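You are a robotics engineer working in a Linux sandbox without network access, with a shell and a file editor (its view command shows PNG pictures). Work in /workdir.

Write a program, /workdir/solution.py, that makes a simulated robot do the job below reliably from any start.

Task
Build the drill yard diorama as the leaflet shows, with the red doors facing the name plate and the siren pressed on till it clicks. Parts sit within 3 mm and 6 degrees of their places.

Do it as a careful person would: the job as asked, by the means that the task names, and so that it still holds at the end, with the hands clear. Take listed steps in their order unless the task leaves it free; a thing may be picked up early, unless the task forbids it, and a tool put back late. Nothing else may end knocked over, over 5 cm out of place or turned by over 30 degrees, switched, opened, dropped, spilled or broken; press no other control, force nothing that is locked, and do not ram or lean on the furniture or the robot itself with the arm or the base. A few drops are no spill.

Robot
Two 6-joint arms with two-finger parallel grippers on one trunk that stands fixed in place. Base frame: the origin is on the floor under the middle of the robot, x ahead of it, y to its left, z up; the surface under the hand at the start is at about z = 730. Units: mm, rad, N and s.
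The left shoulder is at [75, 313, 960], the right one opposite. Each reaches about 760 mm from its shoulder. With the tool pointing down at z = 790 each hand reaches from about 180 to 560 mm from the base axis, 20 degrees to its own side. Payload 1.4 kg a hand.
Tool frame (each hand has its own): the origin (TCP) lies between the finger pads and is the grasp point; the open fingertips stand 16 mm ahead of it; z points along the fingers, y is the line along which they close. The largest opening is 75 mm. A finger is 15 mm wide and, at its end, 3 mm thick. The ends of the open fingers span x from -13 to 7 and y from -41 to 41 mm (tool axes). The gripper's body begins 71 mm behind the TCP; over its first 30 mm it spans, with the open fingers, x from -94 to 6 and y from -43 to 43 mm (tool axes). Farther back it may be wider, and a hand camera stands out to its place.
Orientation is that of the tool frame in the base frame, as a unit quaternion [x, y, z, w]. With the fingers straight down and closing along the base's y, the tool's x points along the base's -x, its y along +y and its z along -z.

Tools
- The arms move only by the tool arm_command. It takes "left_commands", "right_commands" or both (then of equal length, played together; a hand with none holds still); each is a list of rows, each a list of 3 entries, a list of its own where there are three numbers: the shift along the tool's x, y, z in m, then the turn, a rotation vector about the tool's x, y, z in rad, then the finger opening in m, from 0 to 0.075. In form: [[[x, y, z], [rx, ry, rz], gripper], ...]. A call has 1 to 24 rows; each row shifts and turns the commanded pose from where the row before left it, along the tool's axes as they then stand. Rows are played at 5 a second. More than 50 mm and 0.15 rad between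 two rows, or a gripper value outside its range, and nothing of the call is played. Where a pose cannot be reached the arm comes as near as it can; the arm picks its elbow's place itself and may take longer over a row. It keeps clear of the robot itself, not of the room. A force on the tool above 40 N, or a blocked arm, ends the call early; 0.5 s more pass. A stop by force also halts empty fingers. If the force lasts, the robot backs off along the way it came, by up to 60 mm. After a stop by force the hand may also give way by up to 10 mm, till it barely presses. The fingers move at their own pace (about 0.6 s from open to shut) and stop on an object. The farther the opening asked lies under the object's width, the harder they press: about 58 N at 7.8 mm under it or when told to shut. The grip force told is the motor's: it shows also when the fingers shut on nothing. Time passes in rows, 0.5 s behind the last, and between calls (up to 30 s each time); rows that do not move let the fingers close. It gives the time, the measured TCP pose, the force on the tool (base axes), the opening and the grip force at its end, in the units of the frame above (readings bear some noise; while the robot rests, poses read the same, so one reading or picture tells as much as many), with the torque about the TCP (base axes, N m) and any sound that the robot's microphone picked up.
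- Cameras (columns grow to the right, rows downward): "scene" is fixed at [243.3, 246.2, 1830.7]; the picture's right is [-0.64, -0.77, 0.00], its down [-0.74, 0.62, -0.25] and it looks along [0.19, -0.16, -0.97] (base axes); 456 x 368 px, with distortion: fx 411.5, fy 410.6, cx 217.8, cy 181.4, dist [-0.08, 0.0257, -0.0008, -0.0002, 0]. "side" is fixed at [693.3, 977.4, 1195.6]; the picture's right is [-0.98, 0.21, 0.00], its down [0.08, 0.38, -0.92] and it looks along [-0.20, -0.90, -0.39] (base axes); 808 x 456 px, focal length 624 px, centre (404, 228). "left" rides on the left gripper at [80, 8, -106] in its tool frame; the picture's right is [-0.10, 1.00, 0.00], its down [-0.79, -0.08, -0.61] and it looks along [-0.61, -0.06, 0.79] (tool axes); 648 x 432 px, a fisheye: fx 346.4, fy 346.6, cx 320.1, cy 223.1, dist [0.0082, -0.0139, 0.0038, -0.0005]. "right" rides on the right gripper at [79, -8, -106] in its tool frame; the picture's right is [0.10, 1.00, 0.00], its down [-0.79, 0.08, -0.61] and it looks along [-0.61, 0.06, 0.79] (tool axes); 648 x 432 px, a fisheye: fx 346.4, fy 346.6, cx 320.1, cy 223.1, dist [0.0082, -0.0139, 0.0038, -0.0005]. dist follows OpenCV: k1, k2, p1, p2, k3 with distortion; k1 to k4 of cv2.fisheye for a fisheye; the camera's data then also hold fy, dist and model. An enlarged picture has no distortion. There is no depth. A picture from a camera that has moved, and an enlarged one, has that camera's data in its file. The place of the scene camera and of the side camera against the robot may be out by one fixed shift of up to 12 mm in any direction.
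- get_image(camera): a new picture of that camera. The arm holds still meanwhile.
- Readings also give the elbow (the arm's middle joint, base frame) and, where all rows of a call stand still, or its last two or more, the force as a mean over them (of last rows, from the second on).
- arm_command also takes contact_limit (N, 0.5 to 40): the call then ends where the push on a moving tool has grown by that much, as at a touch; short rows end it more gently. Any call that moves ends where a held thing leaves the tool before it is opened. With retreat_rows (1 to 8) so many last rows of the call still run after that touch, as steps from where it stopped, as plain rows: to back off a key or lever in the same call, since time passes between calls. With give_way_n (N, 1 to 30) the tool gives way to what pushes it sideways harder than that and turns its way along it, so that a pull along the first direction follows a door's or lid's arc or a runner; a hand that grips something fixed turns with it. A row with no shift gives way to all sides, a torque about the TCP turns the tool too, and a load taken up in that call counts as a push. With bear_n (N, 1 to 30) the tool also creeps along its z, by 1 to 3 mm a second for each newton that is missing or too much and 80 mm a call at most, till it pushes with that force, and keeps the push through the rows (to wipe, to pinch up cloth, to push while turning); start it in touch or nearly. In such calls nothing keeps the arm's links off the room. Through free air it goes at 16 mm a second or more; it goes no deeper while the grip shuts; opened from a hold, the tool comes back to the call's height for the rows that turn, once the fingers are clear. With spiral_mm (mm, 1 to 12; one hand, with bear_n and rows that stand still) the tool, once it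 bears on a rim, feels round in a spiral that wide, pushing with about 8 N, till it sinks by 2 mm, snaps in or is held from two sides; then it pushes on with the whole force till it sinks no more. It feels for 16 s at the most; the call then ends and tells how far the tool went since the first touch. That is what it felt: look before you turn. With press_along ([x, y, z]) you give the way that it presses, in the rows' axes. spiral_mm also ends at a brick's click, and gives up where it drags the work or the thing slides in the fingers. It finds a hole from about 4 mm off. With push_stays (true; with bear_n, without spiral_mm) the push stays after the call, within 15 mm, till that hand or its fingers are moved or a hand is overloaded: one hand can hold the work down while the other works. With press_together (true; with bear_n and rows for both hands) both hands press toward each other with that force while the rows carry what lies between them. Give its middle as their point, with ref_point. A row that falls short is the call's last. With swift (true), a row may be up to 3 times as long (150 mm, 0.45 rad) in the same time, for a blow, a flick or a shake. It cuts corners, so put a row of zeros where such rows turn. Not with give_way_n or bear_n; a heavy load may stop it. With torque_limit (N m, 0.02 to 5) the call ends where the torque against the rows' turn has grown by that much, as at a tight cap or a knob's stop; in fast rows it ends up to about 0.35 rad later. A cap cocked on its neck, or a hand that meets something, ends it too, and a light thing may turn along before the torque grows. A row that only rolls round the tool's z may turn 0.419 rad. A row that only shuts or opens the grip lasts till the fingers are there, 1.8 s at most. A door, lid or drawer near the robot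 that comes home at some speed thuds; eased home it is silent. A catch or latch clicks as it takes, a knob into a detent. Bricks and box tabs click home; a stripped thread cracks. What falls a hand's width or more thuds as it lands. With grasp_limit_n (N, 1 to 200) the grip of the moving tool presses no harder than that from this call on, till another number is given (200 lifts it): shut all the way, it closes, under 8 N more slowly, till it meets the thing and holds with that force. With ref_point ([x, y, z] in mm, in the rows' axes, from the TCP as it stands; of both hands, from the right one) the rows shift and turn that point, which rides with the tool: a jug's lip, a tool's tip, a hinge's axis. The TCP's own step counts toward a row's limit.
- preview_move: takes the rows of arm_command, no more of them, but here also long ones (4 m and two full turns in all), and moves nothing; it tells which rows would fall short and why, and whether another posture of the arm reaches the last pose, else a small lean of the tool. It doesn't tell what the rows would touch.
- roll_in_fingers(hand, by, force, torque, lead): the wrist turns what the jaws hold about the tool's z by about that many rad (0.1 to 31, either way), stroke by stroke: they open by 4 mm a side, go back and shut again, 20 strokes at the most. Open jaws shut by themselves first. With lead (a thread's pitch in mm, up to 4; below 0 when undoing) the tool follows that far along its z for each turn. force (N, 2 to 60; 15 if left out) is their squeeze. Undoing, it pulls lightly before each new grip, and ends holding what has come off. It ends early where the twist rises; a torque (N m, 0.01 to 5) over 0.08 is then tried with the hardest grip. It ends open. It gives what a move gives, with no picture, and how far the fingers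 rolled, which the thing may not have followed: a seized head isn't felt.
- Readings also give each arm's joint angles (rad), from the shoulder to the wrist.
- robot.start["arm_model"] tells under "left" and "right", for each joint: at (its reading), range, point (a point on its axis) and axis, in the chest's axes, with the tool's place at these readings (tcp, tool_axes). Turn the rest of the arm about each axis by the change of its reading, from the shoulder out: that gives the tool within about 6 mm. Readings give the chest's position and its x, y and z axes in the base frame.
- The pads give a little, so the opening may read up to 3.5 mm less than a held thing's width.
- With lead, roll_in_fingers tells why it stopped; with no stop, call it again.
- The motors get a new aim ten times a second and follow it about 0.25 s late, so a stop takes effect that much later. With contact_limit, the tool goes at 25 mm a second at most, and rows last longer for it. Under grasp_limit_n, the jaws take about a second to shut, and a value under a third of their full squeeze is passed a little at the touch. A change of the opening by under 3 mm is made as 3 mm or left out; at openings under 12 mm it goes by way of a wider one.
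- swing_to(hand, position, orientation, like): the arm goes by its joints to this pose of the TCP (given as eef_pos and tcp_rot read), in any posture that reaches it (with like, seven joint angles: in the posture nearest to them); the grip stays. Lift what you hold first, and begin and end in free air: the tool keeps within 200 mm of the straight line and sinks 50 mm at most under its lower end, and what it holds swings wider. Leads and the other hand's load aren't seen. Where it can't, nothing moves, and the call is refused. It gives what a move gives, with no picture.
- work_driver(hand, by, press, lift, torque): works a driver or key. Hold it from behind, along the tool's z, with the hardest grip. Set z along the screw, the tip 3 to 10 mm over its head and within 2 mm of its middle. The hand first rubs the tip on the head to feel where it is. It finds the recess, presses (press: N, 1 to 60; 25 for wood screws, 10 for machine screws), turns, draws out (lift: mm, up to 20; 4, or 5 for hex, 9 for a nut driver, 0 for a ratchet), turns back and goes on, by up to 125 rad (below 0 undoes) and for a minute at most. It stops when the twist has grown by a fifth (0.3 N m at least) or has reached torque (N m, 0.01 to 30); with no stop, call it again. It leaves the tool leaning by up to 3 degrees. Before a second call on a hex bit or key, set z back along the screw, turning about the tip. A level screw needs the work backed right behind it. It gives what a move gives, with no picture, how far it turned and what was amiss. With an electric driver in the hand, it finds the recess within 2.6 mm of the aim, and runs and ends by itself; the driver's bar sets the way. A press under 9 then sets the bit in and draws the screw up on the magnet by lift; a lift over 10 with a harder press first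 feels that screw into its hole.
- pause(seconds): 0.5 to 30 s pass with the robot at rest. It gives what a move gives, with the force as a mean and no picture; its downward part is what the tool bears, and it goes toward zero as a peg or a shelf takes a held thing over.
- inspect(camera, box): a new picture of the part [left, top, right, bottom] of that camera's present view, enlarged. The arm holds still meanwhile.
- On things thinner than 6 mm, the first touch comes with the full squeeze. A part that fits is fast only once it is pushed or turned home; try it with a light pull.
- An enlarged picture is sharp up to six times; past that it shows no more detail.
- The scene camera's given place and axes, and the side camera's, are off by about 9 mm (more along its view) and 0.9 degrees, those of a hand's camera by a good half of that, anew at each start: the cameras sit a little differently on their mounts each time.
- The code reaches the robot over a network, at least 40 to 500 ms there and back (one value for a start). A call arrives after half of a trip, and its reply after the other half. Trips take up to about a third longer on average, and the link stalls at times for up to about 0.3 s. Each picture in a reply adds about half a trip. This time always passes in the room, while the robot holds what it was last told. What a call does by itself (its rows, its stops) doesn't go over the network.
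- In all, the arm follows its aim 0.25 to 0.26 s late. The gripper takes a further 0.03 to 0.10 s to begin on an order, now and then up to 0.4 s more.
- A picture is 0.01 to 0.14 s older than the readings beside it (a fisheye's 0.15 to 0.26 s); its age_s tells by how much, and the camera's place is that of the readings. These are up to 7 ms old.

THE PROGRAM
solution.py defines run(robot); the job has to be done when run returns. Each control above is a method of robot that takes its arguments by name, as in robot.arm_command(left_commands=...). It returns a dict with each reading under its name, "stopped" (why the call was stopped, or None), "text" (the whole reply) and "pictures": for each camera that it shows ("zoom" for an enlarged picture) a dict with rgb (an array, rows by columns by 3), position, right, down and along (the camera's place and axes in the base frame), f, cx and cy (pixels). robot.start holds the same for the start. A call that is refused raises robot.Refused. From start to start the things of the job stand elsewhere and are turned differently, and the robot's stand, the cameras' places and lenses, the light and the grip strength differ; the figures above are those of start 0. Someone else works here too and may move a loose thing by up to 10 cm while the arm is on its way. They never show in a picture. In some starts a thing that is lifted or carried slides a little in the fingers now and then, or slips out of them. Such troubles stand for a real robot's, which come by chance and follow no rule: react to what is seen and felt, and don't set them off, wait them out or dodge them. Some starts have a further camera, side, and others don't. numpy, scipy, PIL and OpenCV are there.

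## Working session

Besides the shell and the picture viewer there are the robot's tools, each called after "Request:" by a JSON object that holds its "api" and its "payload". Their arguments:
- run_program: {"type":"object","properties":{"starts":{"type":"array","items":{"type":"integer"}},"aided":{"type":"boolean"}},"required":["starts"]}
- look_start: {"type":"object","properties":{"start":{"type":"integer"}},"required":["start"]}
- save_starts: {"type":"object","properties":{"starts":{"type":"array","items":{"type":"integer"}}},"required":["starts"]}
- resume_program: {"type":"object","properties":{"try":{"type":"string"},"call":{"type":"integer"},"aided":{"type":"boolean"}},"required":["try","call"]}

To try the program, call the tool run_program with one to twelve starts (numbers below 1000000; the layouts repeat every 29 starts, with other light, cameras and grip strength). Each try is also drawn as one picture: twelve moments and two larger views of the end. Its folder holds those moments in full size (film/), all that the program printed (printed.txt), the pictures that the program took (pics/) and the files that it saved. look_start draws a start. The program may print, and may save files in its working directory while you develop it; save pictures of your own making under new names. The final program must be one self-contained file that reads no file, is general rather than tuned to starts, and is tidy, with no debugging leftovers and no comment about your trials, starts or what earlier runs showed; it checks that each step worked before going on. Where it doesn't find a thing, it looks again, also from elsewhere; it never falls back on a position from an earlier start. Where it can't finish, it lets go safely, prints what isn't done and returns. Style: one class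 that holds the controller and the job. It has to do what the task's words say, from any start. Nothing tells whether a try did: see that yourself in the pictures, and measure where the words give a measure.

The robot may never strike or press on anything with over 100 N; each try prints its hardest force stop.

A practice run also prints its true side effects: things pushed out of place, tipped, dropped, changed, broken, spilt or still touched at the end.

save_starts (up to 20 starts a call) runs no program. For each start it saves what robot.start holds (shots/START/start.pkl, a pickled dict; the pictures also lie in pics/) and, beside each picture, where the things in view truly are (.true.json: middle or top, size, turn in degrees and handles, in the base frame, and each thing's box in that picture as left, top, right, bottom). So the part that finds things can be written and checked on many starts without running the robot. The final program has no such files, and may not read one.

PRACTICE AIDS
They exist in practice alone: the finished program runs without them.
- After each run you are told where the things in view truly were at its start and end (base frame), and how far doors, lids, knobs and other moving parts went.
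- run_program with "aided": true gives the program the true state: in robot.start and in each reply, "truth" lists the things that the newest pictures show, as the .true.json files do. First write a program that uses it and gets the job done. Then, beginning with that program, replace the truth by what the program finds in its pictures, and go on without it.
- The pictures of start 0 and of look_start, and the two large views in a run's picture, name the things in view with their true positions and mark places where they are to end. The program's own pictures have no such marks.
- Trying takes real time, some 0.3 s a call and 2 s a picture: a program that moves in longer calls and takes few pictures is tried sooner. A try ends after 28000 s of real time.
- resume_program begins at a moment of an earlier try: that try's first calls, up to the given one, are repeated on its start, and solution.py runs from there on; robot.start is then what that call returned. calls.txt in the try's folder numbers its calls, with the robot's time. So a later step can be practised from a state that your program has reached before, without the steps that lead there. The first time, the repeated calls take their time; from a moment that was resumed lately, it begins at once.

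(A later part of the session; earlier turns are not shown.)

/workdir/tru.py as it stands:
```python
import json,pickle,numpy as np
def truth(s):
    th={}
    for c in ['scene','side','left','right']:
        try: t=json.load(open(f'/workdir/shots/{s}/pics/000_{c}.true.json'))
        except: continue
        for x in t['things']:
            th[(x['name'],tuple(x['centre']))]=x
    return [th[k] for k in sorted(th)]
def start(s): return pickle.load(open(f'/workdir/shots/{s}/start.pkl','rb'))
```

```bash
cd /workdir; cat $(ls -d runs/* | tail -1)/printed.txt | cut -c1-260
```

```text
/workdir/runs/004_start0 2 True 3.13.15 (main, Aug  5 2026, 12:25:43) [GCC 15.3.0] ['Refused', 'start']
mat 0.12122344970703125
zero real 1.97 t 1.0 [305.3, 547.9, 958.4] [-0.006, 1.0, 0.009, 0.001] [-0.3, -0.3, 0.4] [-0.703, 0.412, 0.0, 1.41, 1.306, 1.583, -0.693] [] None
time: 1.0
left_eef_pos: [305.3, 547.9, 958.4]
left_tcp_rot: [-0.006, 1.0, 0.009, 0.001]
left_wrist_force: [-0.3, -0.3, 0.4]
left_mean force: [-0.13, -0.32, 0.07]
left_ft_torque: [-0.04, 0.02, 0.02]
left_grip_width: 75.0
left_grip_force: 0.1
left_joint angles: [-0.703, 0.412, 0.0, 1.41, 1.306, 1.583, -0.693]
left_elbow: [156.0, 381.0, 1202.0]
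right_eef_pos: [266.5, -61.2, 995.3]
right_tcp_rot: [-0.007, 1.0, -0.002, 0.004]
right_wrist_force: [0.0, -0.8, -0.8]
right_mean force: [-0.2, -0.08, 0.01]
right_ft_torque: [0.01, -0.01, -0.05]
right_grip_width: 75.0
right_grip_force: 0.0
right_joint angles: [0.768, 0.286, 0.0, 1.435, 1.419, 1.58, 0.754]
right_elbow: [127.9, -234.0, 1213.1]
left joints allow a turn about the tool's z of: [1.396, -2.793]
chest position: [-0.2, -0.0, 960.1]
chest axes: [[1.0, 0.0, 0.0], [0.0, 1.0, 0.0], [0.0, 0.0, 1.0]]
dict_keys(['stopped', 'text', 'time', 'left_eef_pos', 'left_tcp_rot', 'left_wrist_force', 'left_mean force', 'left_ft_torque', 'left_grip_width', 'left_grip_force', 'left_joint angles', 'left_elbow', 'right_eef_pos', 'right_tcp_rot', 'right_wrist_force', 'righ
zero real 2.96 t 2.1 [305.3, 547.9, 958.4] [-0.006, 1.0, 0.009, 0.001] [-0.2, 0.2, 0.3] [-0.703, 0.412, 0.0, 1.41, 1.306, 1.583, -0.693] [] None
zero real 2.69 t 3.3 [305.3, 547.9, 958.4] [-0.006, 1.0, 0.009, 0.001] [-0.7, -0.3, -0.2] [-0.703, 0.412, 0.0, 1.41, 1.306, 1.583, -0.693] [] None
zero real 3.28 t 4.4 [305.3, 547.8, 958.4] [-0.006, 1.0, 0.009, 0.001] [-0.5, 0.6, 0.0] [-0.703, 0.412, 0.0, 1.41, 1.306, 1.583, -0.693] [] None
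move real 4.58 t 6.2 [409.6, 348.6, 959.0] [0.011, 1.0, 0.003, 0.011] [-1.6, -1.0, -1.0] [-0.119, 0.466, 0.0, 1.328, 1.325, 1.574, -0.141] [] None
time: 6.2
left_eef_pos: [409.6, 348.6, 959.0]
left_tcp_rot: [0.011, 1.0, 0.003, 0.011]
left_wrist_force: [-1.6, -1.0, -1.0]
left_ft_torque: [0.06, 0.0, -0.04]
left_grip_width: 75.0
left_grip_force: 0.1
left_joint angles: [-0.119, 0.466, 0.0, 1.328, 1.325, 1.574, -0.141]
left_elbow: [198.1, 316.1, 1195.9]
right_eef_pos: [266.5, -61.2, 995.3]
right_tcp_rot: [-0.007, 1.0, -0.002, 0.004]
right_wrist_force: [-0.2, -0.2, 0.4]
right_ft_torque: [-0.04, 0.0, 0.0]
right_grip_width: 75.0
right_grip_force: 0.0
right_joint angles: [0.768, 0.286, 0.0, 1.435, 1.419, 1.58, 0.754]
right_elbow: [127.9, -234.0, 1213.1]
left joints allow a turn about the tool's z of: [1.92, -2.269]
chest position: [-0.2, -0.1, 960.1]
chest axes: [[1.0, 0.0, 0.0], [0.0, 1.0, 0.0001], [0.0, -0.0001, 1.0]]
zero real 3.09 t 7.3 [407.1, 347.8, 959.6] [0.0, 1.0, 0.003, 0.006] [-1.6, -0.7, -0.8] [-0.119, 0.468, 0.0, 1.326, 1.335, 1.576, -0.119] [] None
zero real 2.48 t 8.5 [407.2, 347.9, 959.6] [0.0, 1.0, 0.003, 0.006] [-1.6, 0.2, -1.1] [-0.119, 0.468, 0.0, 1.326, 1.335, 1.576, -0.119] [] None
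pause real 2.61 t 10.2 [407.3, 347.9, 959.7] [0.0, 1.0, 0.003, 0.006] [-0.5, -0.7, -0.3] [-0.119, 0.468, 0.0, 1.325, 1.335, 1.578, -0.119] [] None
time: 10.2
left_eef_pos: [407.3, 347.9, 959.7]
left_tcp_rot: [0.0, 1.0, 0.003, 0.006]
left_wrist_force: [-0.5, -0.7, -0.3]
left_mean force: [-1.87, -0.4, -0.72]
left_ft_torque: [-0.03, 0.02, -0.01]
left_grip_width: 75.0
left_grip_force: 0.1
left_joint angles: [-0.119, 0.468, 0.0, 1.325, 1.335, 1.578, -0.119]
left_elbow: [198.1, 316.1, 1195.9]
right_eef_pos: [266.5, -61.2, 995.3]
right_tcp_rot: [-0.006, 1.0, -0.003, 0.004]
right_wrist_force: [-0.2, 0.3, 0.4]
right_mean force: [-0.03, -0.08, 0.03]
right_ft_torque: [-0.01, -0.04, 0.0]
right_grip_width: 75.0
right_grip_force: 0.0
right_joint angles: [0.768, 0.286, 0.0, 1.435, 1.419, 1.58, 0.754]
right_elbow: [127.9, -234.0, 1213.1]
chest position: [-0.2, -0.0, 960.1]
chest axes: [[1.0, 0.0, 0.0], [0.0, 1.0, 0.0], [0.0, 0.0, 1.0]]
[-1, 0, 0] real 1.54 t 11.1 [408.0, 347.6, 960.1] [-0.001, 1.0, 0.004, 0.007] [-1.6, -0.4, -0.5] [-0.119, 0.468, 0.0, 1.323, 1.335, 1.578, -0.117] [] None
[-1, 0, 0] real 1.62 t 12.1 [408.3, 347.5, 959.6] [-0.001, 1.0, 0.003, 0.007] [-2.7, -0.9, -1.7] [-0.119, 0.469, 0.0, 1.321, 1.335, 1.578, -0.115] [] None
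[-1, 0, 0] real 1.99 t 13.1 [409.5, 347.9, 958.9] [-0.002, 1.0, 0.004, 0.007] [-2.2, -0.1, -0.5] [-0.119, 0.475, 0.0, 1.316, 1.335, 1.578, -0.115] [] None
[-1, 0, 0] real 2.43 t 14.0 [410.3, 347.8, 958.6] [-0.001, 1.0, 0.004, 0.007] [-2.5, -0.4, -0.6] [-0.119, 0.476, 0.0, 1.314, 1.335, 1.578, -0.115] [] None
[-1, 0, 0] real 2.43 t 14.9 [411.5, 347.5, 958.2] [-0.002, 1.0, 0.004, 0.008] [-2.0, -0.8, -0.4] [-0.117, 0.482, 0.0, 1.309, 1.335, 1.578, -0.113] [] None
[-1, 0, 0] real 2.46 t 15.9 [412.2, 346.8, 958.1] [-0.002, 1.0, 0.004, 0.008] [-1.6, -0.2, -0.8] [-0.115, 0.483, 0.0, 1.306, 1.335, 1.578, -0.112] [] None
[-1, 0, 0] real 2.52 t 16.8 [413.6, 346.9, 957.9] [-0.002, 1.0, 0.004, 0.008] [-3.3, -0.6, -1.6] [-0.115, 0.49, 0.0, 1.297, 1.337, 1.578, -0.112] [] None
[-1, 0, 0] real 2.46 t 17.8 [413.8, 346.6, 957.9] [-0.003, 1.0, 0.004, 0.007] [-2.4, 0.0, -0.7] [-0.115, 0.492, 0.0, 1.293, 1.34, 1.578, -0.11] [] None
[1, 0, 0] real 2.51 t 18.7 [413.9, 346.7, 957.6] [-0.003, 1.0, 0.005, 0.007] [-2.0, 0.1, -0.9] [-0.115, 0.494, 0.0, 1.293, 1.34, 1.578, -0.11] [] None
[1, 0, 0] real 1.86 t 19.6 [414.0, 346.7, 957.7] [-0.003, 1.0, 0.005, 0.007] [-1.1, 0.2, -0.4] [-0.115, 0.494, 0.0, 1.293, 1.34, 1.578, -0.11] [] None
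[1, 0, 0] real 2.26 t 20.6 [414.1, 347.3, 957.8] [-0.004, 1.0, 0.004, 0.008] [-0.8, 0.4, 0.5] [-0.117, 0.494, 0.0, 1.293, 1.34, 1.578, -0.11] [] None
[1, 0, 0] real 1.75 t 21.5 [414.5, 347.3, 957.8] [-0.004, 1.0, 0.004, 0.008] [1.1, 0.4, 0.1] [-0.117, 0.494, 0.0, 1.293, 1.339, 1.578, -0.11] [] None
[1, 0, 0] real 2.16 t 22.4 [412.9, 347.6, 956.8] [-0.004, 1.0, 0.004, 0.005] [0.6, 0.3, 0.1] [-0.117, 0.494, 0.0, 1.299, 1.339, 1.578, -0.11] [] None
[1, 0, 0] real 2.24 t 23.4 [411.5, 347.5, 955.7] [-0.003, 1.0, 0.004, 0.002] [0.9, 0.0, 1.0] [-0.117, 0.492, 0.0, 1.304, 1.34, 1.578, -0.11] [] None
[1, 0, 0] real 2.82 t 24.3 [408.7, 347.4, 953.1] [-0.004, 1.0, 0.003, -0.004] [0.9, 0.4, 0.6] [-0.119, 0.492, 0.0, 1.316, 1.339, 1.578, -0.11] [] None
[1, 0, 0] real 2.35 t 25.3 [408.0, 346.8, 952.5] [-0.003, 1.0, 0.003, -0.005] [2.2, -0.1, 0.1] [-0.117, 0.492, 0.0, 1.319, 1.339, 1.578, -0.11] [] None
[0, 1, 0] real 2.30 t 26.2 [408.1, 347.3, 952.4] [-0.004, 1.0, 0.003, -0.005] [1.1, -0.3, -0.6] [-0.119, 0.492, 0.0, 1.319, 1.339, 1.578, -0.11] [] None
[0, 1, 0] real 2.51 t 27.2 [408.0, 347.8, 952.5] [-0.004, 1.0, 0.003, -0.004] [1.0, 0.1, 0.5] [-0.119, 0.492, 0.0, 1.319, 1.339, 1.578, -0.11] [] None
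[0, 1, 0] real 2.40 t 28.1 [408.0, 348.1, 952.5] [-0.004, 1.0, 0.003, -0.004] [1.7, 1.4, 0.4] [-0.12, 0.492, 0.0, 1.319, 1.339, 1.578, -0.11] [] None
[0, 1, 0] real 2.39 t 29.1 [407.9, 348.9, 952.3] [-0.005, 1.0, 0.003, -0.004] [1.8, 0.5, 0.8] [-0.122, 0.492, 0.0, 1.319, 1.339, 1.578, -0.112] [] None
[0, 1, 0] real 2.80 t 30.2 [407.6, 349.8, 952.3] [-0.006, 1.0, 0.003, -0.004] [1.5, 0.2, -0.2] [-0.124, 0.492, 0.0, 1.321, 1.339, 1.578, -0.112] [] None
[0, 1, 0] real 2.51 t 31.1 [407.4, 351.2, 952.3] [-0.007, 1.0, 0.004, -0.005] [1.8, 0.0, 0.1] [-0.129, 0.492, 0.0, 1.321, 1.339, 1.578, -0.113] [] None
[0, 1, 0] real 2.39 t 32.0 [407.2, 352.9, 952.4] [-0.007, 1.0, 0.004, -0.005] [0.0, -1.0, 1.2] [-0.133, 0.492, 0.0, 1.321, 1.339, 1.578, -0.119] [] None
[0, 1, 0] real 2.59 t 33.0 [406.9, 353.4, 952.4] [-0.007, 1.0, 0.004, -0.005] [0.8, -0.6, 0.2] [-0.134, 0.492, 0.0, 1.321, 1.339, 1.578, -0.12] [] None
[0, -1, 0] real 2.50 t 33.9 [406.9, 353.4, 952.5] [-0.007, 1.0, 0.004, -0.005] [-0.4, -0.6, -0.4] [-0.134, 0.492, 0.0, 1.321, 1.339, 1.578, -0.12] [] None
[0, -1, 0] real 2.46 t 34.9 [406.9, 353.0, 952.5] [-0.006, 1.0, 0.003, -0.005] [0.5, 0.3, -0.1] [-0.133, 0.492, 0.0, 1.321, 1.339, 1.578, -0.12] [] None
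[0, -1, 0] real 2.21 t 35.8 [407.3, 352.0, 952.6] [-0.005, 1.0, 0.003, -0.005] [0.7, 1.3, 1.0] [-0.131, 0.492, 0.0, 1.321, 1.339, 1.578, -0.12] [] None
[0, -1, 0] real 1.71 t 36.8 [407.3, 351.6, 952.6] [-0.005, 1.0, 0.003, -0.005] [1.4, 0.2, 0.3] [-0.129, 0.492, 0.0, 1.321, 1.339, 1.578, -0.119] [] None
[0, -1, 0] real 1.46 t 37.7 [407.4, 351.3, 952.4] [-0.004, 1.0, 0.003, -0.005] [0.0, 0.1, 0.5] [-0.129, 0.492, 0.0, 1.321, 1.339, 1.578, -0.119] [] None
[0, -1, 0] real 2.71 t 38.7 [407.4, 351.1, 952.4] [-0.004, 1.0, 0.003, -0.004] [0.8, -0.2, 0.4] [-0.127, 0.49, 0.0, 1.321, 1.337, 1.578, -0.119] [] None
[0, -1, 0] real 2.52 t 39.6 [407.5, 350.1, 952.6] [-0.004, 1.0, 0.003, -0.004] [0.9, 0.8, 0.8] [-0.126, 0.49, 0.0, 1.321, 1.337, 1.578, -0.117] [] None
[0, -1, 0] real 2.41 t 40.6 [407.5, 350.0, 952.6] [-0.004, 1.0, 0.003, -0.004] [2.2, 0.9, 0.6] [-0.126, 0.49, 0.0, 1.321, 1.337, 1.578, -0.117] [] None
[0, 0, 1] real 2.27 t 41.5 [407.5, 349.9, 952.6] [-0.005, 1.0, 0.003, -0.004] [1.0, 0.2, 0.8] [-0.126, 0.49, 0.0, 1.321, 1.337, 1.578, -0.115] [] None
[0, 0, 1] real 1.82 t 42.5 [407.8, 349.3, 951.5] [-0.004, 1.0, 0.003, -0.004] [1.5, 0.5, 1.0] [-0.124, 0.49, 0.0, 1.326, 1.333, 1.578, -0.113] [] None
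[0, 0, 1] real 2.42 t 43.4 [407.7, 349.4, 950.5] [-0.004, 1.0, 0.003, -0.004] [2.1, -0.1, -0.1] [-0.124, 0.49, 0.0, 1.33, 1.328, 1.578, -0.113] [] None
[0, 0, 1] real 1.47 t 44.3 [408.1, 349.4, 950.2] [-0.004, 1.0, 0.004, -0.003] [2.1, 1.4, 1.5] [-0.122, 0.49, 0.0, 1.332, 1.326, 1.578, -0.113] [] None
[0, 0, 1] real 2.26 t 45.2 [407.9, 349.1, 948.2] [-0.004, 1.0, 0.004, -0.003] [0.7, 0.2, 0.5] [-0.122, 0.49, 0.0, 1.339, 1.318, 1.578, -0.113] [] None
[0, 0, 1] real 2.24 t 46.2 [407.7, 348.8, 947.0] [-0.004, 1.0, 0.004, -0.004] [0.8, 1.2, 0.7] [-0.122, 0.49, 0.0, 1.344, 1.314, 1.578, -0.112] [] None
[0, 0, 1] real 2.77 t 47.2 [406.7, 348.2, 944.3] [-0.004, 1.0, 0.003, -0.006] [-0.1, -0.9, 0.9] [-0.12, 0.49, 0.0, 1.356, 1.307, 1.578, -0.112] [] None
[0, 0, 1] real 2.31 t 48.2 [406.6, 348.2, 944.3] [-0.004, 1.0, 0.003, -0.006] [1.5, 0.3, 0.1] [-0.12, 0.49, 0.0, 1.356, 1.307, 1.578, -0.112] [] None
[0, 0, -1] real 1.96 t 49.1 [406.6, 348.3, 944.4] [-0.004, 1.0, 0.003, -0.006] [1.6, 0.6, -0.9] [-0.12, 0.49, 0.0, 1.356, 1.307, 1.578, -0.112] [] None
[0, 0, -1] real 2.04 t 50.1 [406.4, 348.3, 944.4] [-0.004, 1.0, 0.003, -0.006] [0.2, -0.4, 0.3] [-0.12, 0.49, 0.0, 1.356, 1.307, 1.578, -0.112] [] None
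[0, 0, -1] real 1.91 t 51.1 [406.3, 348.3, 944.5] [-0.004, 1.0, 0.003, -0.006] [0.6, 0.3, 0.2] [-0.12, 0.49, 0.0, 1.356, 1.309, 1.578, -0.112] [] None
[0, 0, -1] real 1.61 t 52.0 [406.3, 348.3, 944.6] [-0.004, 1.0, 0.003, -0.007] [0.0, -0.7, -0.3] [-0.12, 0.49, 0.0, 1.356, 1.309, 1.578, -0.112] [] None
[0, 0, -1] real 2.76 t 53.0 [406.2, 348.1, 944.7] [-0.004, 1.0, 0.003, -0.007] [-0.2, -0.3, -0.6] [-0.12, 0.49, 0.0, 1.356, 1.311, 1.578, -0.112] [] None
[0, 0, -1] real 2.27 t 53.9 [406.0, 348.4, 944.9] [-0.004, 1.0, 0.003, -0.007] [-0.2, 0.6, -1.4] [-0.12, 0.489, 0.0, 1.354, 1.311, 1.578, -0.112] [] None
[0, 0, -1] real 2.13 t 54.8 [406.0, 348.0, 945.0] [-0.004, 1.0, 0.003, -0.007] [-0.5, -0.1, -0.8] [-0.12, 0.489, 0.0, 1.354, 1.311, 1.578, -0.112] [] None
[0, 0, -1] real 1.47 t 55.8 [406.0, 348.1, 946.3] [-0.004, 1.0, 0.003, -0.008] [-0.5, 0.1, 0.1] [-0.12, 0.489, 0.0, 1.349, 1.316, 1.578, -0.112] [] None
0.761375904083252 {'stopped': None, 'text': 'left hand would fall short: row 1 (row 1: joint 4 at its end (1 is at the shoulder); short by 336.0 mm and 0.0 rad; no clear posture reaches the last pose from here)', 'left hand would fall short': 'row 1 (row 1: jo
swing real 2.88 t 57.1 [392.5, 300.2, 896.2] [0.011, 1.0, 0.002, -0.024] [1.6, 0.3, 0.0] [0.003, 0.485, 0.0, 1.564, 1.141, 1.576, -0.017] [] None
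time: 57.1
left_eef_pos: [392.5, 300.2, 896.2]
left_tcp_rot: [0.011, 1.0, 0.002, -0.024]
left_wrist_force: [1.6, 0.3, 0.0]
left_ft_torque: [0.03, 0.04, 0.02]
left_grip_width: 75.0
left_grip_force: 0.0
left_joint angles: [0.003, 0.485, 0.0, 1.564, 1.141, 1.576, -0.017]
left_elbow: [203.1, 299.0, 1193.9]
right_eef_pos: [266.6, -61.2, 995.3]
right_tcp_rot: [-0.006, 1.0, -0.003, 0.004]
right_wrist_force: [0.3, 0.3, 0.2]
right_ft_torque: [-0.01, 0.0, -0.02]
right_grip_width: 75.0
right_grip_force: 0.1
right_joint angles: [0.766, 0.286, 0.0, 1.435, 1.419, 1.58, 0.754]
right_elbow: [127.9, -234.0, 1213.1]
chest position: [-0.2, -0.0, 960.1]
chest axes: [[1.0, 0.0, 0.0], [0.0, 1.0, 0.0], [0.0, 0.0, 1.0]]
zero real 2.23 t 58.2 [398.6, 299.7, 894.6] [0.006, 1.0, 0.002, -0.011] [0.6, -0.4, -0.7] [0.003, 0.485, 0.0, 1.567, 1.114, 1.574, -0.009] [] None
2.062774181365967 dict_keys(['stopped', 'text', 'taken', 'pictures']) taken
2.360020399093628 dict_keys(['stopped', 'text', '1.11 times; it has an f, cx and cy of its own', 'pictures']) 1.11 times; it has an f, cx and cy of its own {'position': array([ 322. ,  307.8, 1002.6]), 'right': array([0.1119, 0.9938, 0.0013]), 'down': array([ 
```

```bash
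mkdir -p /workdir/dev; cd /workdir; mv tru.py dev/; cat > dev/kin.py <<'E'
import numpy as np
from scipy.spatial.transform import Rotation as Rot
J=[0,1,3,4,5,6]
def rv(v): return Rot.from_rotvec(v).as_matrix()
def pose(R=np.eye(3),p=(0,0,0)):
    T=np.eye(4);T[:3,:3]=R;T[:3,3]=p;return T
def inv(T): return pose(T[:3,:3].T,-T[:3,:3].T@T[:3,3])
def poe(m,q,chest=np.array([0,0,960.])):
    T=np.eye(4); fr=[]
    for k,j in enumerate(J):
        a=np.array(m['axis'][j]);a/=np.linalg.norm(a);p=np.array(m['point'][j])+chest
        fr.append((T[:3,:3]@a,T[:3,:3]@p+T[:3,3]))
        R=rv(a*(q[k]-m['at'][j])); T=T@pose(R,p-R@p)
    return T@pose(Rot.from_matrix(np.array(m['tool_axes']).T).as_matrix(),np.array(m['tcp'])+chest),fr
E
cd dev; python3 - <<'E'
from kin import *; from tru import *
np.set_printoptions(precision=3,suppress=True,linewidth=150)
for s in (0,1,22):
  d=start(s)
  for h in('left','right'):
    m=d['arm_model'][h]
    T,fr=poe(m,[0,0,np.pi/2,np.pi/2,np.pi/2,0])
    print(s,h,T[:3,3],T[:3,:3].round(4).tolist())
    if s==0:
        for a,p in fr: print('   ',a,p)
E
```

```text
0 left [ 281.095  300.012 1043.729] [[-1.0, -0.0001, 0.0002], [-0.0001, 1.0, -0.0], [-0.0002, -0.0, -1.0]]
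    [ 0.  0. -1.] [ 60.  300.  919.1]
    [-0.  1.  0.] [ 80.012 299.939 960.   ]
    [-0.  1.  0.] [  79.977  299.966 1223.954]
    [-0.  1. -0.] [ 324.968  300.012 1283.976]
    [1. 0. 0.] [ 364.542  300.001 1210.066]
    [-0.  0.  1.] [ 325.028  300.054 1174.763]
0 right [ 280.957 -299.915 1043.719] [[-1.0, -0.0001, -0.0001], [-0.0001, 1.0, 0.0], [0.0001, 0.0, -1.0]]
    [0. 0. 1.] [  60.  -300.   919.1]
    [-0.  1.  0.] [  80.014 -299.98   960.   ]
    [-0.  1.  0.] [  80.008 -300.008 1224.041]
    [-0.  1.  0.] [ 325.018 -299.983 1283.963]
    [-1. -0.  0.] [ 364.5   -300.02  1209.959]
    [-0.  0. -1.] [ 324.95  -300.006 1174.661]
1 left [ 281.005  300.048 1043.635] [[-1.0, 0.0, -0.0], [0.0, 1.0, 0.0], [0.0, 0.0, -1.0]]
1 right [ 280.976 -299.957 1043.681] [[-1.0, 0.0, -0.0], [0.0, 1.0, -0.0], [0.0, -0.0, -1.0]]
22 left [ 280.972  299.97  1043.653] [[-1.0, 0.0001, -0.0], [0.0001, 1.0, 0.0], [0.0, 0.0, -1.0]]
22 right [ 280.977 -299.984 1043.625] [[-1.0, 0.0001, -0.0], [0.0001, 1.0, -0.0001], [0.0, -0.0001, -1.0]]
```

```bash
cd /workdir; cat > dev/kin.py <<'E'
import numpy as np, pickle
from scipy.spatial.transform import Rotation as Rot
J=[0,1,3,4,5,6]
def rv(v): return Rot.from_rotvec(v).as_matrix()
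def rx(a): return rv([a,0,0])
def ry(a): return rv([0,a,0])
def rz(a): return rv([0,0,a])
def pose(R=np.eye(3),p=(0,0,0)):
    T=np.eye(4);T[:3,:3]=R;T[:3,3]=p;return T
def inv(T): return pose(T[:3,:3].T,-T[:3,:3].T@T[:3,3])
DOWN=np.diag([-1.,1,-1])
SG={'left':1,'right':-1}
FORE=np.hypot(245,60); KINK=np.arctan2(60,245)
LO=np.array([-2.58,-1.53,0.30,-1.536,-1.536,-2.059]); HI=np.array([2.58,2.05,3.05,1.536,1.536,2.059])
def canon(h,q):
    q=np.array(q)[J]; s=SG[h]
    return np.array([-s*q[0],q[1],q[2],q[3],s*(q[4]-np.pi/2),s*q[5]])
def fk(h,a):
    T=pose(rz(a[0]),(60,300*SG[h],960))@pose(ry(a[1]),(20,0,0))@pose(ry(a[2]-np.pi/2),(0,0,264))@pose(ry(a[3]-np.pi/2),(245,0,60))
    return T@pose(rx(a[4]),(0,0,-74))@pose(rz(a[5]))@pose(DOWN,(-44,0,-166.3))
def ik(h,T):
    R=T[:3,:3];W=T[:3,3]-44*R[:,0]-166.3*R[:,2]-np.array([60,300*SG[h],960])
    yaw=np.arctan2(W[1],W[0]); M=rz(-yaw)@R@DOWN
    pitch=np.arctan2(M[0,2],M[2,2]); roll=-np.arcsin(M[1,2]); spin=np.arctan2(M[1,0],M[1,1])
    r=np.hypot(W[0],W[1])-20+74*np.sin(pitch); z=W[2]+74*np.cos(pitch)
    c=(r*r+z*z-264**2-FORE**2)/(2*264*FORE)
    if abs(c)>1: return None
    b=np.arccos(c); q2=np.arctan2(r,z)-np.arctan2(FORE*np.sin(b),264+FORE*c); q3=b+KINK
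    a=np.array([yaw,q2,q3,pitch-q2-q3+np.pi,roll,spin])
    return a if (a>=LO).all() and (a<=HI).all() else None
def read(r,h): return pose(Rot.from_quat(r[h+'_tcp_rot']).as_matrix(),r[h+'_eef_pos'])
def step(A,B):
    D=inv(A)@B; return D[:3,3],Rot.from_matrix(D[:3,:3]).as_rotvec()
class Rig:
    def __init__(s,robot):
        s.r=robot; s.last=robot.start; s.cmd={h:read(s.last,h) for h in SG}; s.grip={h:75. for h in SG}; s.log=[('start',None,robot.start)]
    def call(s,name,**k):
        r=getattr(s.r,name)(**k)
        if 'time' in r: s.last=r
        s.log.append((name,dict(k,cmd={h:s.cmd[h].copy() for h in SG}),r)); return r
    def play(s,paths,**k):
        n=max(len(p) for p in paths.values())
        for i in range(0,n,24):
            a={}
            for h,p in paths.items():
                rows=[]
                for j in range(i,min(n,i+24)):
                    T=p[min(j,len(p)-1)]; d,w=step(s.cmd[h],T); s.cmd[h]=T
                    rows.append([list(d/1000),list(w),s.grip[h]/1000])
                a[h+'_commands']=rows
            r=s.call('arm_command',**a,**k)
            if r['stopped']:
                print('stopped',r['stopped'])
                for h in paths: s.cmd[h]=read(r,h)
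                break
        return r
    def jpath(s,h,T,mm=48,rad=.145):
        a=ik(h,s.cmd[h]);b=ik(h,T)
        if b is None or a is None: print('no ik',h,T[:3,3]); return [s.cmd[h]]
        n=1
        while True:
            P=[fk(h,a+(b-a)*t) for t in np.linspace(0,1,n+1)]
            if all(np.linalg.norm(d)<mm and np.linalg.norm(w)<rad for d,w in (step(x,y) for x,y in zip(P,P[1:]))): return P[1:]
            n+=1
    def lpath(s,h,T,mm=40,rad=.12):
        A=s.cmd[h];d,w=step(A,T);n=int(max(np.linalg.norm(d)/mm,np.linalg.norm(w)/rad))+1
        return [A@pose(rv(w*t),d*t) for t in np.linspace(0,1,n+1)[1:]]
    def go(s,hold=1,**t):
        P={h:s.jpath(h,T) for h,T in t.items()}
        n=max(len(p) for p in P.values())+hold
        return s.play({h:p+[p[-1]]*(n-len(p)) for h,p in P.items()})
    def save(s): pickle.dump(s.log,open('log.pkl','wb'))
def tool(p,yaw=0,tilt=0,roll=0): return pose(rz(np.radians(yaw))@ry(-np.radians(tilt))@rx(np.radians(roll))@DOWN,p)
def project(c,P):
    X=(np.asarray(P)-c['position'])@np.array([c['right'],c['down'],c['along']]).T
    x=X[...,:2]/X[...,2:];r=np.linalg.norm(x,axis=-1,keepdims=True)
    if c.get('model')=='fisheye':
        t=np.arctan(r);k=c['dist'];x=x/r*t*(1+k[0]*t**2+k[1]*t**4+k[2]*t**6+k[3]*t**8)
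    elif 'dist' in c:
        k=c['dist'];x=x*(1+k[0]*r**2+k[1]*r**4)
    return x*[c['f'],c.get('fy',c['f'])]+[c['cx'],c['cy']]
E
cd dev; python3 - <<'E'
from kin import *; from tru import *
np.set_printoptions(precision=3,suppress=True,linewidth=150)
for s in (0,1):
  d=start(s)
  for h in SG:
    a=canon(h,d[h+'_joint angles']); print(fk(h,a)[:3,3],d[h+'_eef_pos'],a,ik(h,read(d,h)))
# smallest misalignment needed for the pump house
for s in range(29):
    t=[x for x in truth(s) if x['name']=='model pump house'][0]
    B=[x for x in truth(s) if x['name']=='diorama base'][0]['centre']
    c=np.array(t['centre']); R=rz(np.radians(t['yaw']))
    if t['tilt']:
        ax=np.array([0,1.,0]) if c[0]-B[0]>130 else np.array([1.,0,0])
        R=rv(ax*np.radians(t['tilt']))@R
    out=[]
    for h in SG:
      best=None
      for roll in sorted(range(-45,46,5),key=abs):
        for tilt in sorted(range(-45,46,5),key=abs):
          for f in (0,180):
            for off in (0,-20,20):
              T=pose(R,c)@tool((off,0,5),f,tilt,roll)
              if best is None and ik(h,T) is not None: best=(roll,tilt,f,off)
      out.append(best)
    print(s,c,t['yaw'],t['tilt'],out)
E
```

```text
[305.516 547.56  958.744] [305.2, 547.8, 958.4] [ 0.703  0.412  1.41   1.306  0.012 -0.693] [ 0.704  0.412  1.411  1.305  0.013 -0.692]
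[266.483 -61.708 995.318] [266.6, -61.1, 995.3] [ 0.766  0.286  1.435  1.419 -0.009 -0.754] [ 0.767  0.288  1.432  1.42  -0.01  -0.755]
[338.067 205.45  957.028] [338.6, 205.0, 957.2] [-0.29   0.246  1.639  1.257  0.007  0.283] [-0.291  0.246  1.638  1.256  0.007  0.283]
[ 259.753  -77.781 1006.114] [260.0, -77.7, 1006.4] [ 0.74   0.227  1.468  1.445  0.002 -0.723] [ 0.74   0.228  1.465  1.447  0.001 -0.724]
0 [680. 145. 766.] -108.0 13 [(-35, 45, 180, -20), None]
1 [569. -72. 767.] 81.0 0 [(-10, -25, 0, 20), (0, 0, 180, -20)]
2 [ 537. -135.  767.] -95.0 0 [(10, 40, 0, -20), (0, 0, 0, 0)]
3 [ 713. -180.  763.] 113.0 11 [None, (-35, -35, 0, 0)]
4 [ 482. -301.  763.] 6.0 13 [None, (0, 0, 0, 0)]
5 [582.  43. 767.] 84.0 0 [(-5, -10, 0, 20), (0, 45, 0, -20)]
6 [619. 138. 767.] 62.0 0 [(-10, 20, 0, 0), None]
7 [659.  -2. 767.] -168.0 0 [(-5, 45, 180, 20), (0, 40, 180, 20)]
8 [616. -29. 767.] -90.0 0 [(-10, -30, 180, -20), (5, -40, 0, 0)]
9 [ 585. -198.  765.] 7.0 9 [None, (0, 20, 0, 0)]
10 [533. -94. 767.] -103.0 0 [(-5, -30, 180, -20), (0, 0, 180, 20)]
11 [ 587. -306.  765.] 6.0 9 [None, (0, 15, 0, -20)]
12 [542. -79. 767.] -85.0 0 [(0, 35, 0, -20), (0, 0, 0, 0)]
13 [ 464. -344.  765.] 119.0 8 [None, (0, 0, 180, 0)]
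14 [608.  61. 767.] 99.0 0 [(0, -20, 0, 20), (15, -40, 180, -20)]
15 [ 600. -294.  764.] -160.0 7 [None, (0, 20, 180, 0)]
16 [550. 154. 767.] -23.0 0 [(0, 5, 0, -20), (-20, -30, 180, -20)]
17 [ 631. -201.  766.] 113.0 11 [None, (-15, -30, 0, 0)]
18 [ 608. -171.  763.] -155.0 6 [(45, -20, 0, 20), (0, 20, 180, 20)]
19 [ 496. -349.  764.] -100.0 8 [None, (0, 0, 0, 0)]
20 [639. -31. 764.] 89.0 14 [(35, 40, 180, 20), (-25, 45, 0, -20)]
21 [ 607. -135.  767.] 115.0 0 [(15, 45, 180, 20), (-10, 0, 0, 0)]
22 [ 556. -183.  767.] -92.0 0 [(20, 45, 0, -20), (0, 0, 0, 0)]
23 [ 544. -178.  767.] -157.0 0 [(-25, 45, 180, 20), (0, 0, 180, 20)]
24 [ 544. -100.  767.] -84.0 0 [(0, 40, 0, -20), (0, 0, 0, 0)]
25 [ 440. -296.  764.] -158.0 9 [None, (0, 0, 180, 0)]
26 [ 630. -166.  766.] -113.0 12 [None, (0, -35, 0, 20)]
27 [ 566. -297.  764.] 73.0 7 [None, (0, 0, 180, 0)]
28 [644. -36. 763.] -85.0 11 [(30, 45, 0, -20), (25, -30, 0, 20)]
```

```bash
cd /workdir; cat > solution.py <<'E'
import sys; sys.path.insert(0,'/workdir/dev')
from kin import *
import time
def run(robot):
    t0=time.time()
    g=Rig(robot); rng=np.random.default_rng(int(abs(robot.start['left_eef_pos'][0])*10))
    B=np.array([x for x in robot.start['truth'] if x['name']=='diorama base'][0]['centre'])
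    park={h:tool((60+250*np.cos(1.1),SG[h]*(300+250*np.sin(1.1)),1020),SG[h]*63) for h in SG}
    sc=g.last['pictures']['scene']; sd=g.last['pictures']['side']
    def zoom(cam,c,P,half):
        u=project(c,np.array(P,float)); h,w=c['rgb'].shape[:2]
        b=[max(0,u[0]-half),max(0,u[1]-half*h/w),min(w,u[0]+half),min(h,u[1]+half*h/w)]
        if b[2]-b[0]>10 and b[3]-b[1]>10: return g.call('inspect',camera=cam,box=[int(x) for x in b])
    g.go(**park)
    g.call('get_image',camera='scene'); g.call('get_image',camera='side')
    zoom('scene',sc,B,65)
    for h in SG:
        n=0
        while n<10:
            p=B+rng.uniform([-220,-250,130],[60,250,260])
            T=tool(p,rng.uniform(-130,130),rng.uniform(-10,30),rng.uniform(-15,15))
            if ik(h,T) is None or p[0]<250: continue
            if np.hypot(p[0]-60,p[1]-300*SG[h])<270: continue
            C=T@pose(np.array([[-.1*SG[h],1,0],[-.79,-.08*SG[h],-.61],[-.61,-.06*SG[h],.79]]).T,(80,8*SG[h],-106))
            X=(inv(C)@np.r_[B,1])[:3]; u=X[:2]/X[2]
            if X[2]<0 or abs(u[0])>.3 or not -.45<u[1]<-.05: continue
            if np.abs(ik(h,T)-ik(h,g.cmd[h])).max()>(1.5 if n else 3): continue
            g.go(hold=2,**{h:T}); g.call('get_image',camera=h); n+=1
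            if n in (2,6): zoom('side',sd,(T@np.array([0,0,-110,1]))[:3],190)
        g.go(**{h:park[h]})
    g.save(); print('real',t0,time.time(),'sim',g.last['time'])
E
```

```text
(no output)
```

Request:
{"api": "run_program", "payload": {"starts": [1,5,14], "aided": true}}

```text
start 1: the program ran to its end; ended at 63 s after 50 calls; force stops 1, the hardest at 40 N; side effects: none; picture: runs/005_start1/film.png
truly, at the start (base frame, mm): tower ground storey middle [257.0, 185.0, 768.0], turned 71.0 degrees; tower window storey middle [561.0, 152.0, 768.0], turned -160.0 degrees; tower window storey middle [495.0, 482.0, 768.0], turned 134.0 degrees; tower roof deck middle [323.0, 388.0, 754.0], turned 29.0 degrees; model pump house middle [569.0, -72.0, 767.0], turned 81.0 degrees; pump house roof middle [332.0, -140.0, 752.0], turned 157.0 degrees; model water butt middle [347.0, -303.0, 744.0], turned -180.0 degrees; model lantern post middle [442.0, -217.0, 787.0], turned -90.0 degrees; model lantern post middle [502.0, -217.0, 787.0], turned -90.0 degrees; model siren middle [292.0, -56.0, 748.0], turned 154.0 degrees; diorama base middle [412.0, 103.0, 750.0], turned -90.0 degrees; diorama project board middle [412.0, 103.0, 739.0], turned -90.0 degrees; diorama leaflet middle [728.0, 52.0, 863.0], turned -90.0 degrees
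truly, at the end (base frame, mm): tower ground storey middle [257.0, 185.0, 768.0], turned 71.0 degrees; tower window storey middle [561.0, 152.0, 768.0], turned -160.0 degrees; tower window storey middle [495.0, 482.0, 768.0], turned 134.0 degrees; tower roof deck middle [323.0, 388.0, 754.0], turned 29.0 degrees; model pump house middle [569.0, -72.0, 767.0], turned 81.0 degrees; pump house roof middle [332.0, -140.0, 752.0], turned 157.0 degrees; model water butt middle [347.0, -303.0, 744.0], turned -180.0 degrees; model lantern post middle [442.0, -217.0, 787.0], turned -90.0 degrees; model lantern post middle [502.0, -217.0, 787.0], turned -90.0 degrees; model siren middle [292.0, -56.0, 748.0], turned 154.0 degrees
stopped stopped in row 10 (right hand): the force on the tool passed its limit at 40 N (the readings are from after the stop); the commanded pose is now the measured one
stopped stopped in row 17 (right hand): the arm was blocked; the commanded pose is now the measured one
real 1798451936.643945 1798452121.7259715 sim 63.4

start 5: the program ran to its end; ended at 73 s after 50 calls; force stops 1, the hardest at 40 N; side effects: none; picture: runs/005_start5/film.png
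truly, at the start (base frame, mm): tower ground storey middle [328.0, 85.0, 768.0], turned 166.0 degrees; tower window storey middle [538.0, 329.0, 768.0], turned 4.0 degrees; tower window storey middle [591.0, 177.0, 768.0], turned 102.0 degrees; tower roof deck middle [364.0, 339.0, 754.0], turned 112.0 degrees; model pump house middle [582.0, 43.0, 767.0], turned 84.0 degrees; pump house roof middle [310.0, -57.0, 752.0], turned -34.0 degrees; model water butt middle [384.0, -326.0, 758.0], turned -34.0 degrees; model lantern post middle [492.0, -317.0, 787.0], turned -90.0 degrees; model lantern post middle [552.0, -317.0, 787.0], turned -90.0 degrees; model siren middle [355.0, -216.0, 748.0], turned -172.0 degrees; diorama base middle [462.0, 3.0, 750.0], turned -90.0 degrees; diorama project board middle [462.0, 3.0, 739.0], turned -90.0 degrees
truly, at the end (base frame, mm): tower ground storey middle [328.0, 85.0, 768.0], turned 166.0 degrees; tower window storey middle [538.0, 329.0, 768.0], turned 4.0 degrees; tower window storey middle [591.0, 177.0, 768.0], turned 102.0 degrees; tower roof deck middle [364.0, 339.0, 754.0], turned 112.0 degrees; model pump house middle [582.0, 43.0, 767.0], turned 84.0 degrees; pump house roof middle [310.0, -57.0, 752.0], turned -34.0 degrees; model water butt middle [384.0, -326.0, 758.0], turned -34.0 degrees; model lantern post middle [492.0, -317.0, 787.0], turned -90.0 degrees; model lantern post middle [552.0, -317.0, 787.0], turned -90.0 degrees; model siren middle [355.0, -216.0, 748.0], turned -172.0 degrees
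stopped stopped in row 10 (right hand): the force on the tool passed its limit at 40 N (the readings are from after the stop); the commanded pose is now the measured one
stopped stopped in row 15 (right hand): the arm was blocked (forearm on something outside); the commanded pose is now the measured one
real 1798451932.2556345 1798452135.969441 sim 73.1

start 14: the program ran to its end; ended at 68 s after 50 calls; force stops 0; side effects: none; picture: runs/005_start14/film.png
truly, at the start (base frame, mm): tower ground storey middle [318.0, 142.0, 768.0], turned 179.0 degrees; tower window storey middle [462.0, 320.0, 768.0], turned -90.0 degrees; tower window storey middle [613.0, 228.0, 768.0], turned -57.0 degrees; tower roof deck middle [348.0, 374.0, 754.0], turned -117.0 degrees; model pump house middle [608.0, 61.0, 767.0], turned 99.0 degrees; pump house roof middle [508.0, -139.0, 752.0], turned 174.0 degrees; model water butt middle [363.0, -193.0, 758.0], turned 114.0 degrees; model lantern post middle [492.0, -217.0, 787.0], turned -90.0 degrees; model lantern post middle [552.0, -217.0, 787.0], turned -90.0 degrees; model siren middle [323.0, 39.0, 748.0], turned -96.0 degrees; diorama base middle [462.0, 103.0, 750.0], turned -90.0 degrees; diorama project board middle [462.0, 103.0, 739.0], turned -90.0 degrees
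truly, at the end (base frame, mm): tower ground storey middle [318.0, 142.0, 768.0], turned 179.0 degrees; tower window storey middle [462.0, 320.0, 768.0], turned -90.0 degrees; tower window storey middle [613.0, 228.0, 768.0], turned -57.0 degrees; tower roof deck middle [348.0, 374.0, 754.0], turned -117.0 degrees; model pump house middle [608.0, 61.0, 767.0], turned 99.0 degrees; pump house roof middle [508.0, -139.0, 752.0], turned 174.0 degrees; model water butt middle [363.0, -193.0, 758.0], turned 114.0 degrees; model lantern post middle [492.0, -217.0, 787.0], turned -90.0 degrees; model lantern post middle [552.0, -217.0, 787.0], turned -90.0 degrees; model siren middle [323.0, 39.0, 748.0], turned -96.0 degrees
stopped stopped in row 10 (right hand): the arm was blocked (forearm on something outside); the commanded pose is now the measured one
stopped stopped in row 17 (right hand): the arm was blocked (forearm on something outside); the commanded pose is now the measured one
real 1798451933.5556936 1798452145.7725186 sim 68.2
```

```bash
cd /workdir; ls runs; ls runs/005*
```

```text
003_start0
004_start0
005_start1
005_start14
005_start5
runs/005_start1:
calls.txt
film
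film.png
log.pkl
pics
printed.txt
solution.py

runs/005_start14:
calls.txt
film
film.png
log.pkl
pics
printed.txt
solution.py

runs/005_start5:
calls.txt
film
film.png
log.pkl
pics
printed.txt
solution.py
```

```bash
cd /workdir/dev; python3 - <<'E'
from kin import *
from PIL import Image
np.set_printoptions(precision=1,suppress=True,linewidth=150)
ims=[]
for s in (1,5,14):
    L=pickle.load(open(f'../runs/005_start{s}/log.pkl','rb'))
    for n,k,r in L:
        if r['stopped']: print(s,r['right_eef_pos'],r['right_elbow'],r['right_wrist_force'],r['right_joint angles'])
    ims.append([r['pictures']['scene']['rgb'] for n,k,r in L if n=='get_image' and 'scene' in r['pictures']][0])
    ims.append([r['pictures']['side']['rgb'] for n,k,r in L if n=='get_image' and 'side' in r['pictures']][0])
    z=[r['pictures']['zoom']['rgb'] for n,k,r in L if n=='inspect'][1:]
    if s==14 or s==5:
        W=Image.new('RGB',(1616,912))
        for i,m in enumerate(z): W.paste(Image.fromarray((255*(m/255.)**.6).astype('u1')),((i%2)*808,(i//2)*456))
        W.save(f'/tmp/g{s}.png')
W=Image.new('RGB',(456+808,456*3))
for i,m in enumerate(ims): W.paste(Image.fromarray(m),((i%2)*456,(i//2)*456))
W.save('/tmp/a.png')
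E
```

```text
1 [319.2, -381.4, 1015.5] [115.0, -320.9, 1220.9] [-0.7, 0.3, -0.1] [-0.361, 0.15, 0.0, 1.522, 1.454, 1.557, 0.309]
1 [390.1, -373.3, 1008.2] [165.0, -339.8, 1207.1] [-1.8, 0.7, 0.5] [-0.363, 0.356, 0.0, 1.311, 1.415, 1.367, 0.363]
5 [266.8, -478.3, 1001.7] [109.9, -344.1, 1220.0] [-0.2, 0.6, 0.7] [-0.723, 0.178, 0.0, 1.545, 1.424, 1.58, 0.099]
5 [246.9, -487.3, 1008.9] [91.0, -330.1, 1223.0] [-0.3, 0.6, 0.0] [-0.777, 0.089, 0.0, 1.609, 1.386, 1.623, 0.14]
14 [313.0, -380.9, 997.5] [120.0, -326.9, 1220.1] [2.0, 0.9, -0.3] [-0.414, 0.176, 0.0, 1.581, 1.426, 1.433, 0.122]
14 [317.9, -401.0, 999.4] [101.8, -319.8, 1223.0] [4.6, 11.1, 2.9] [-0.443, 0.101, 0.0, 1.635, 1.318, 1.422, -0.14]
```

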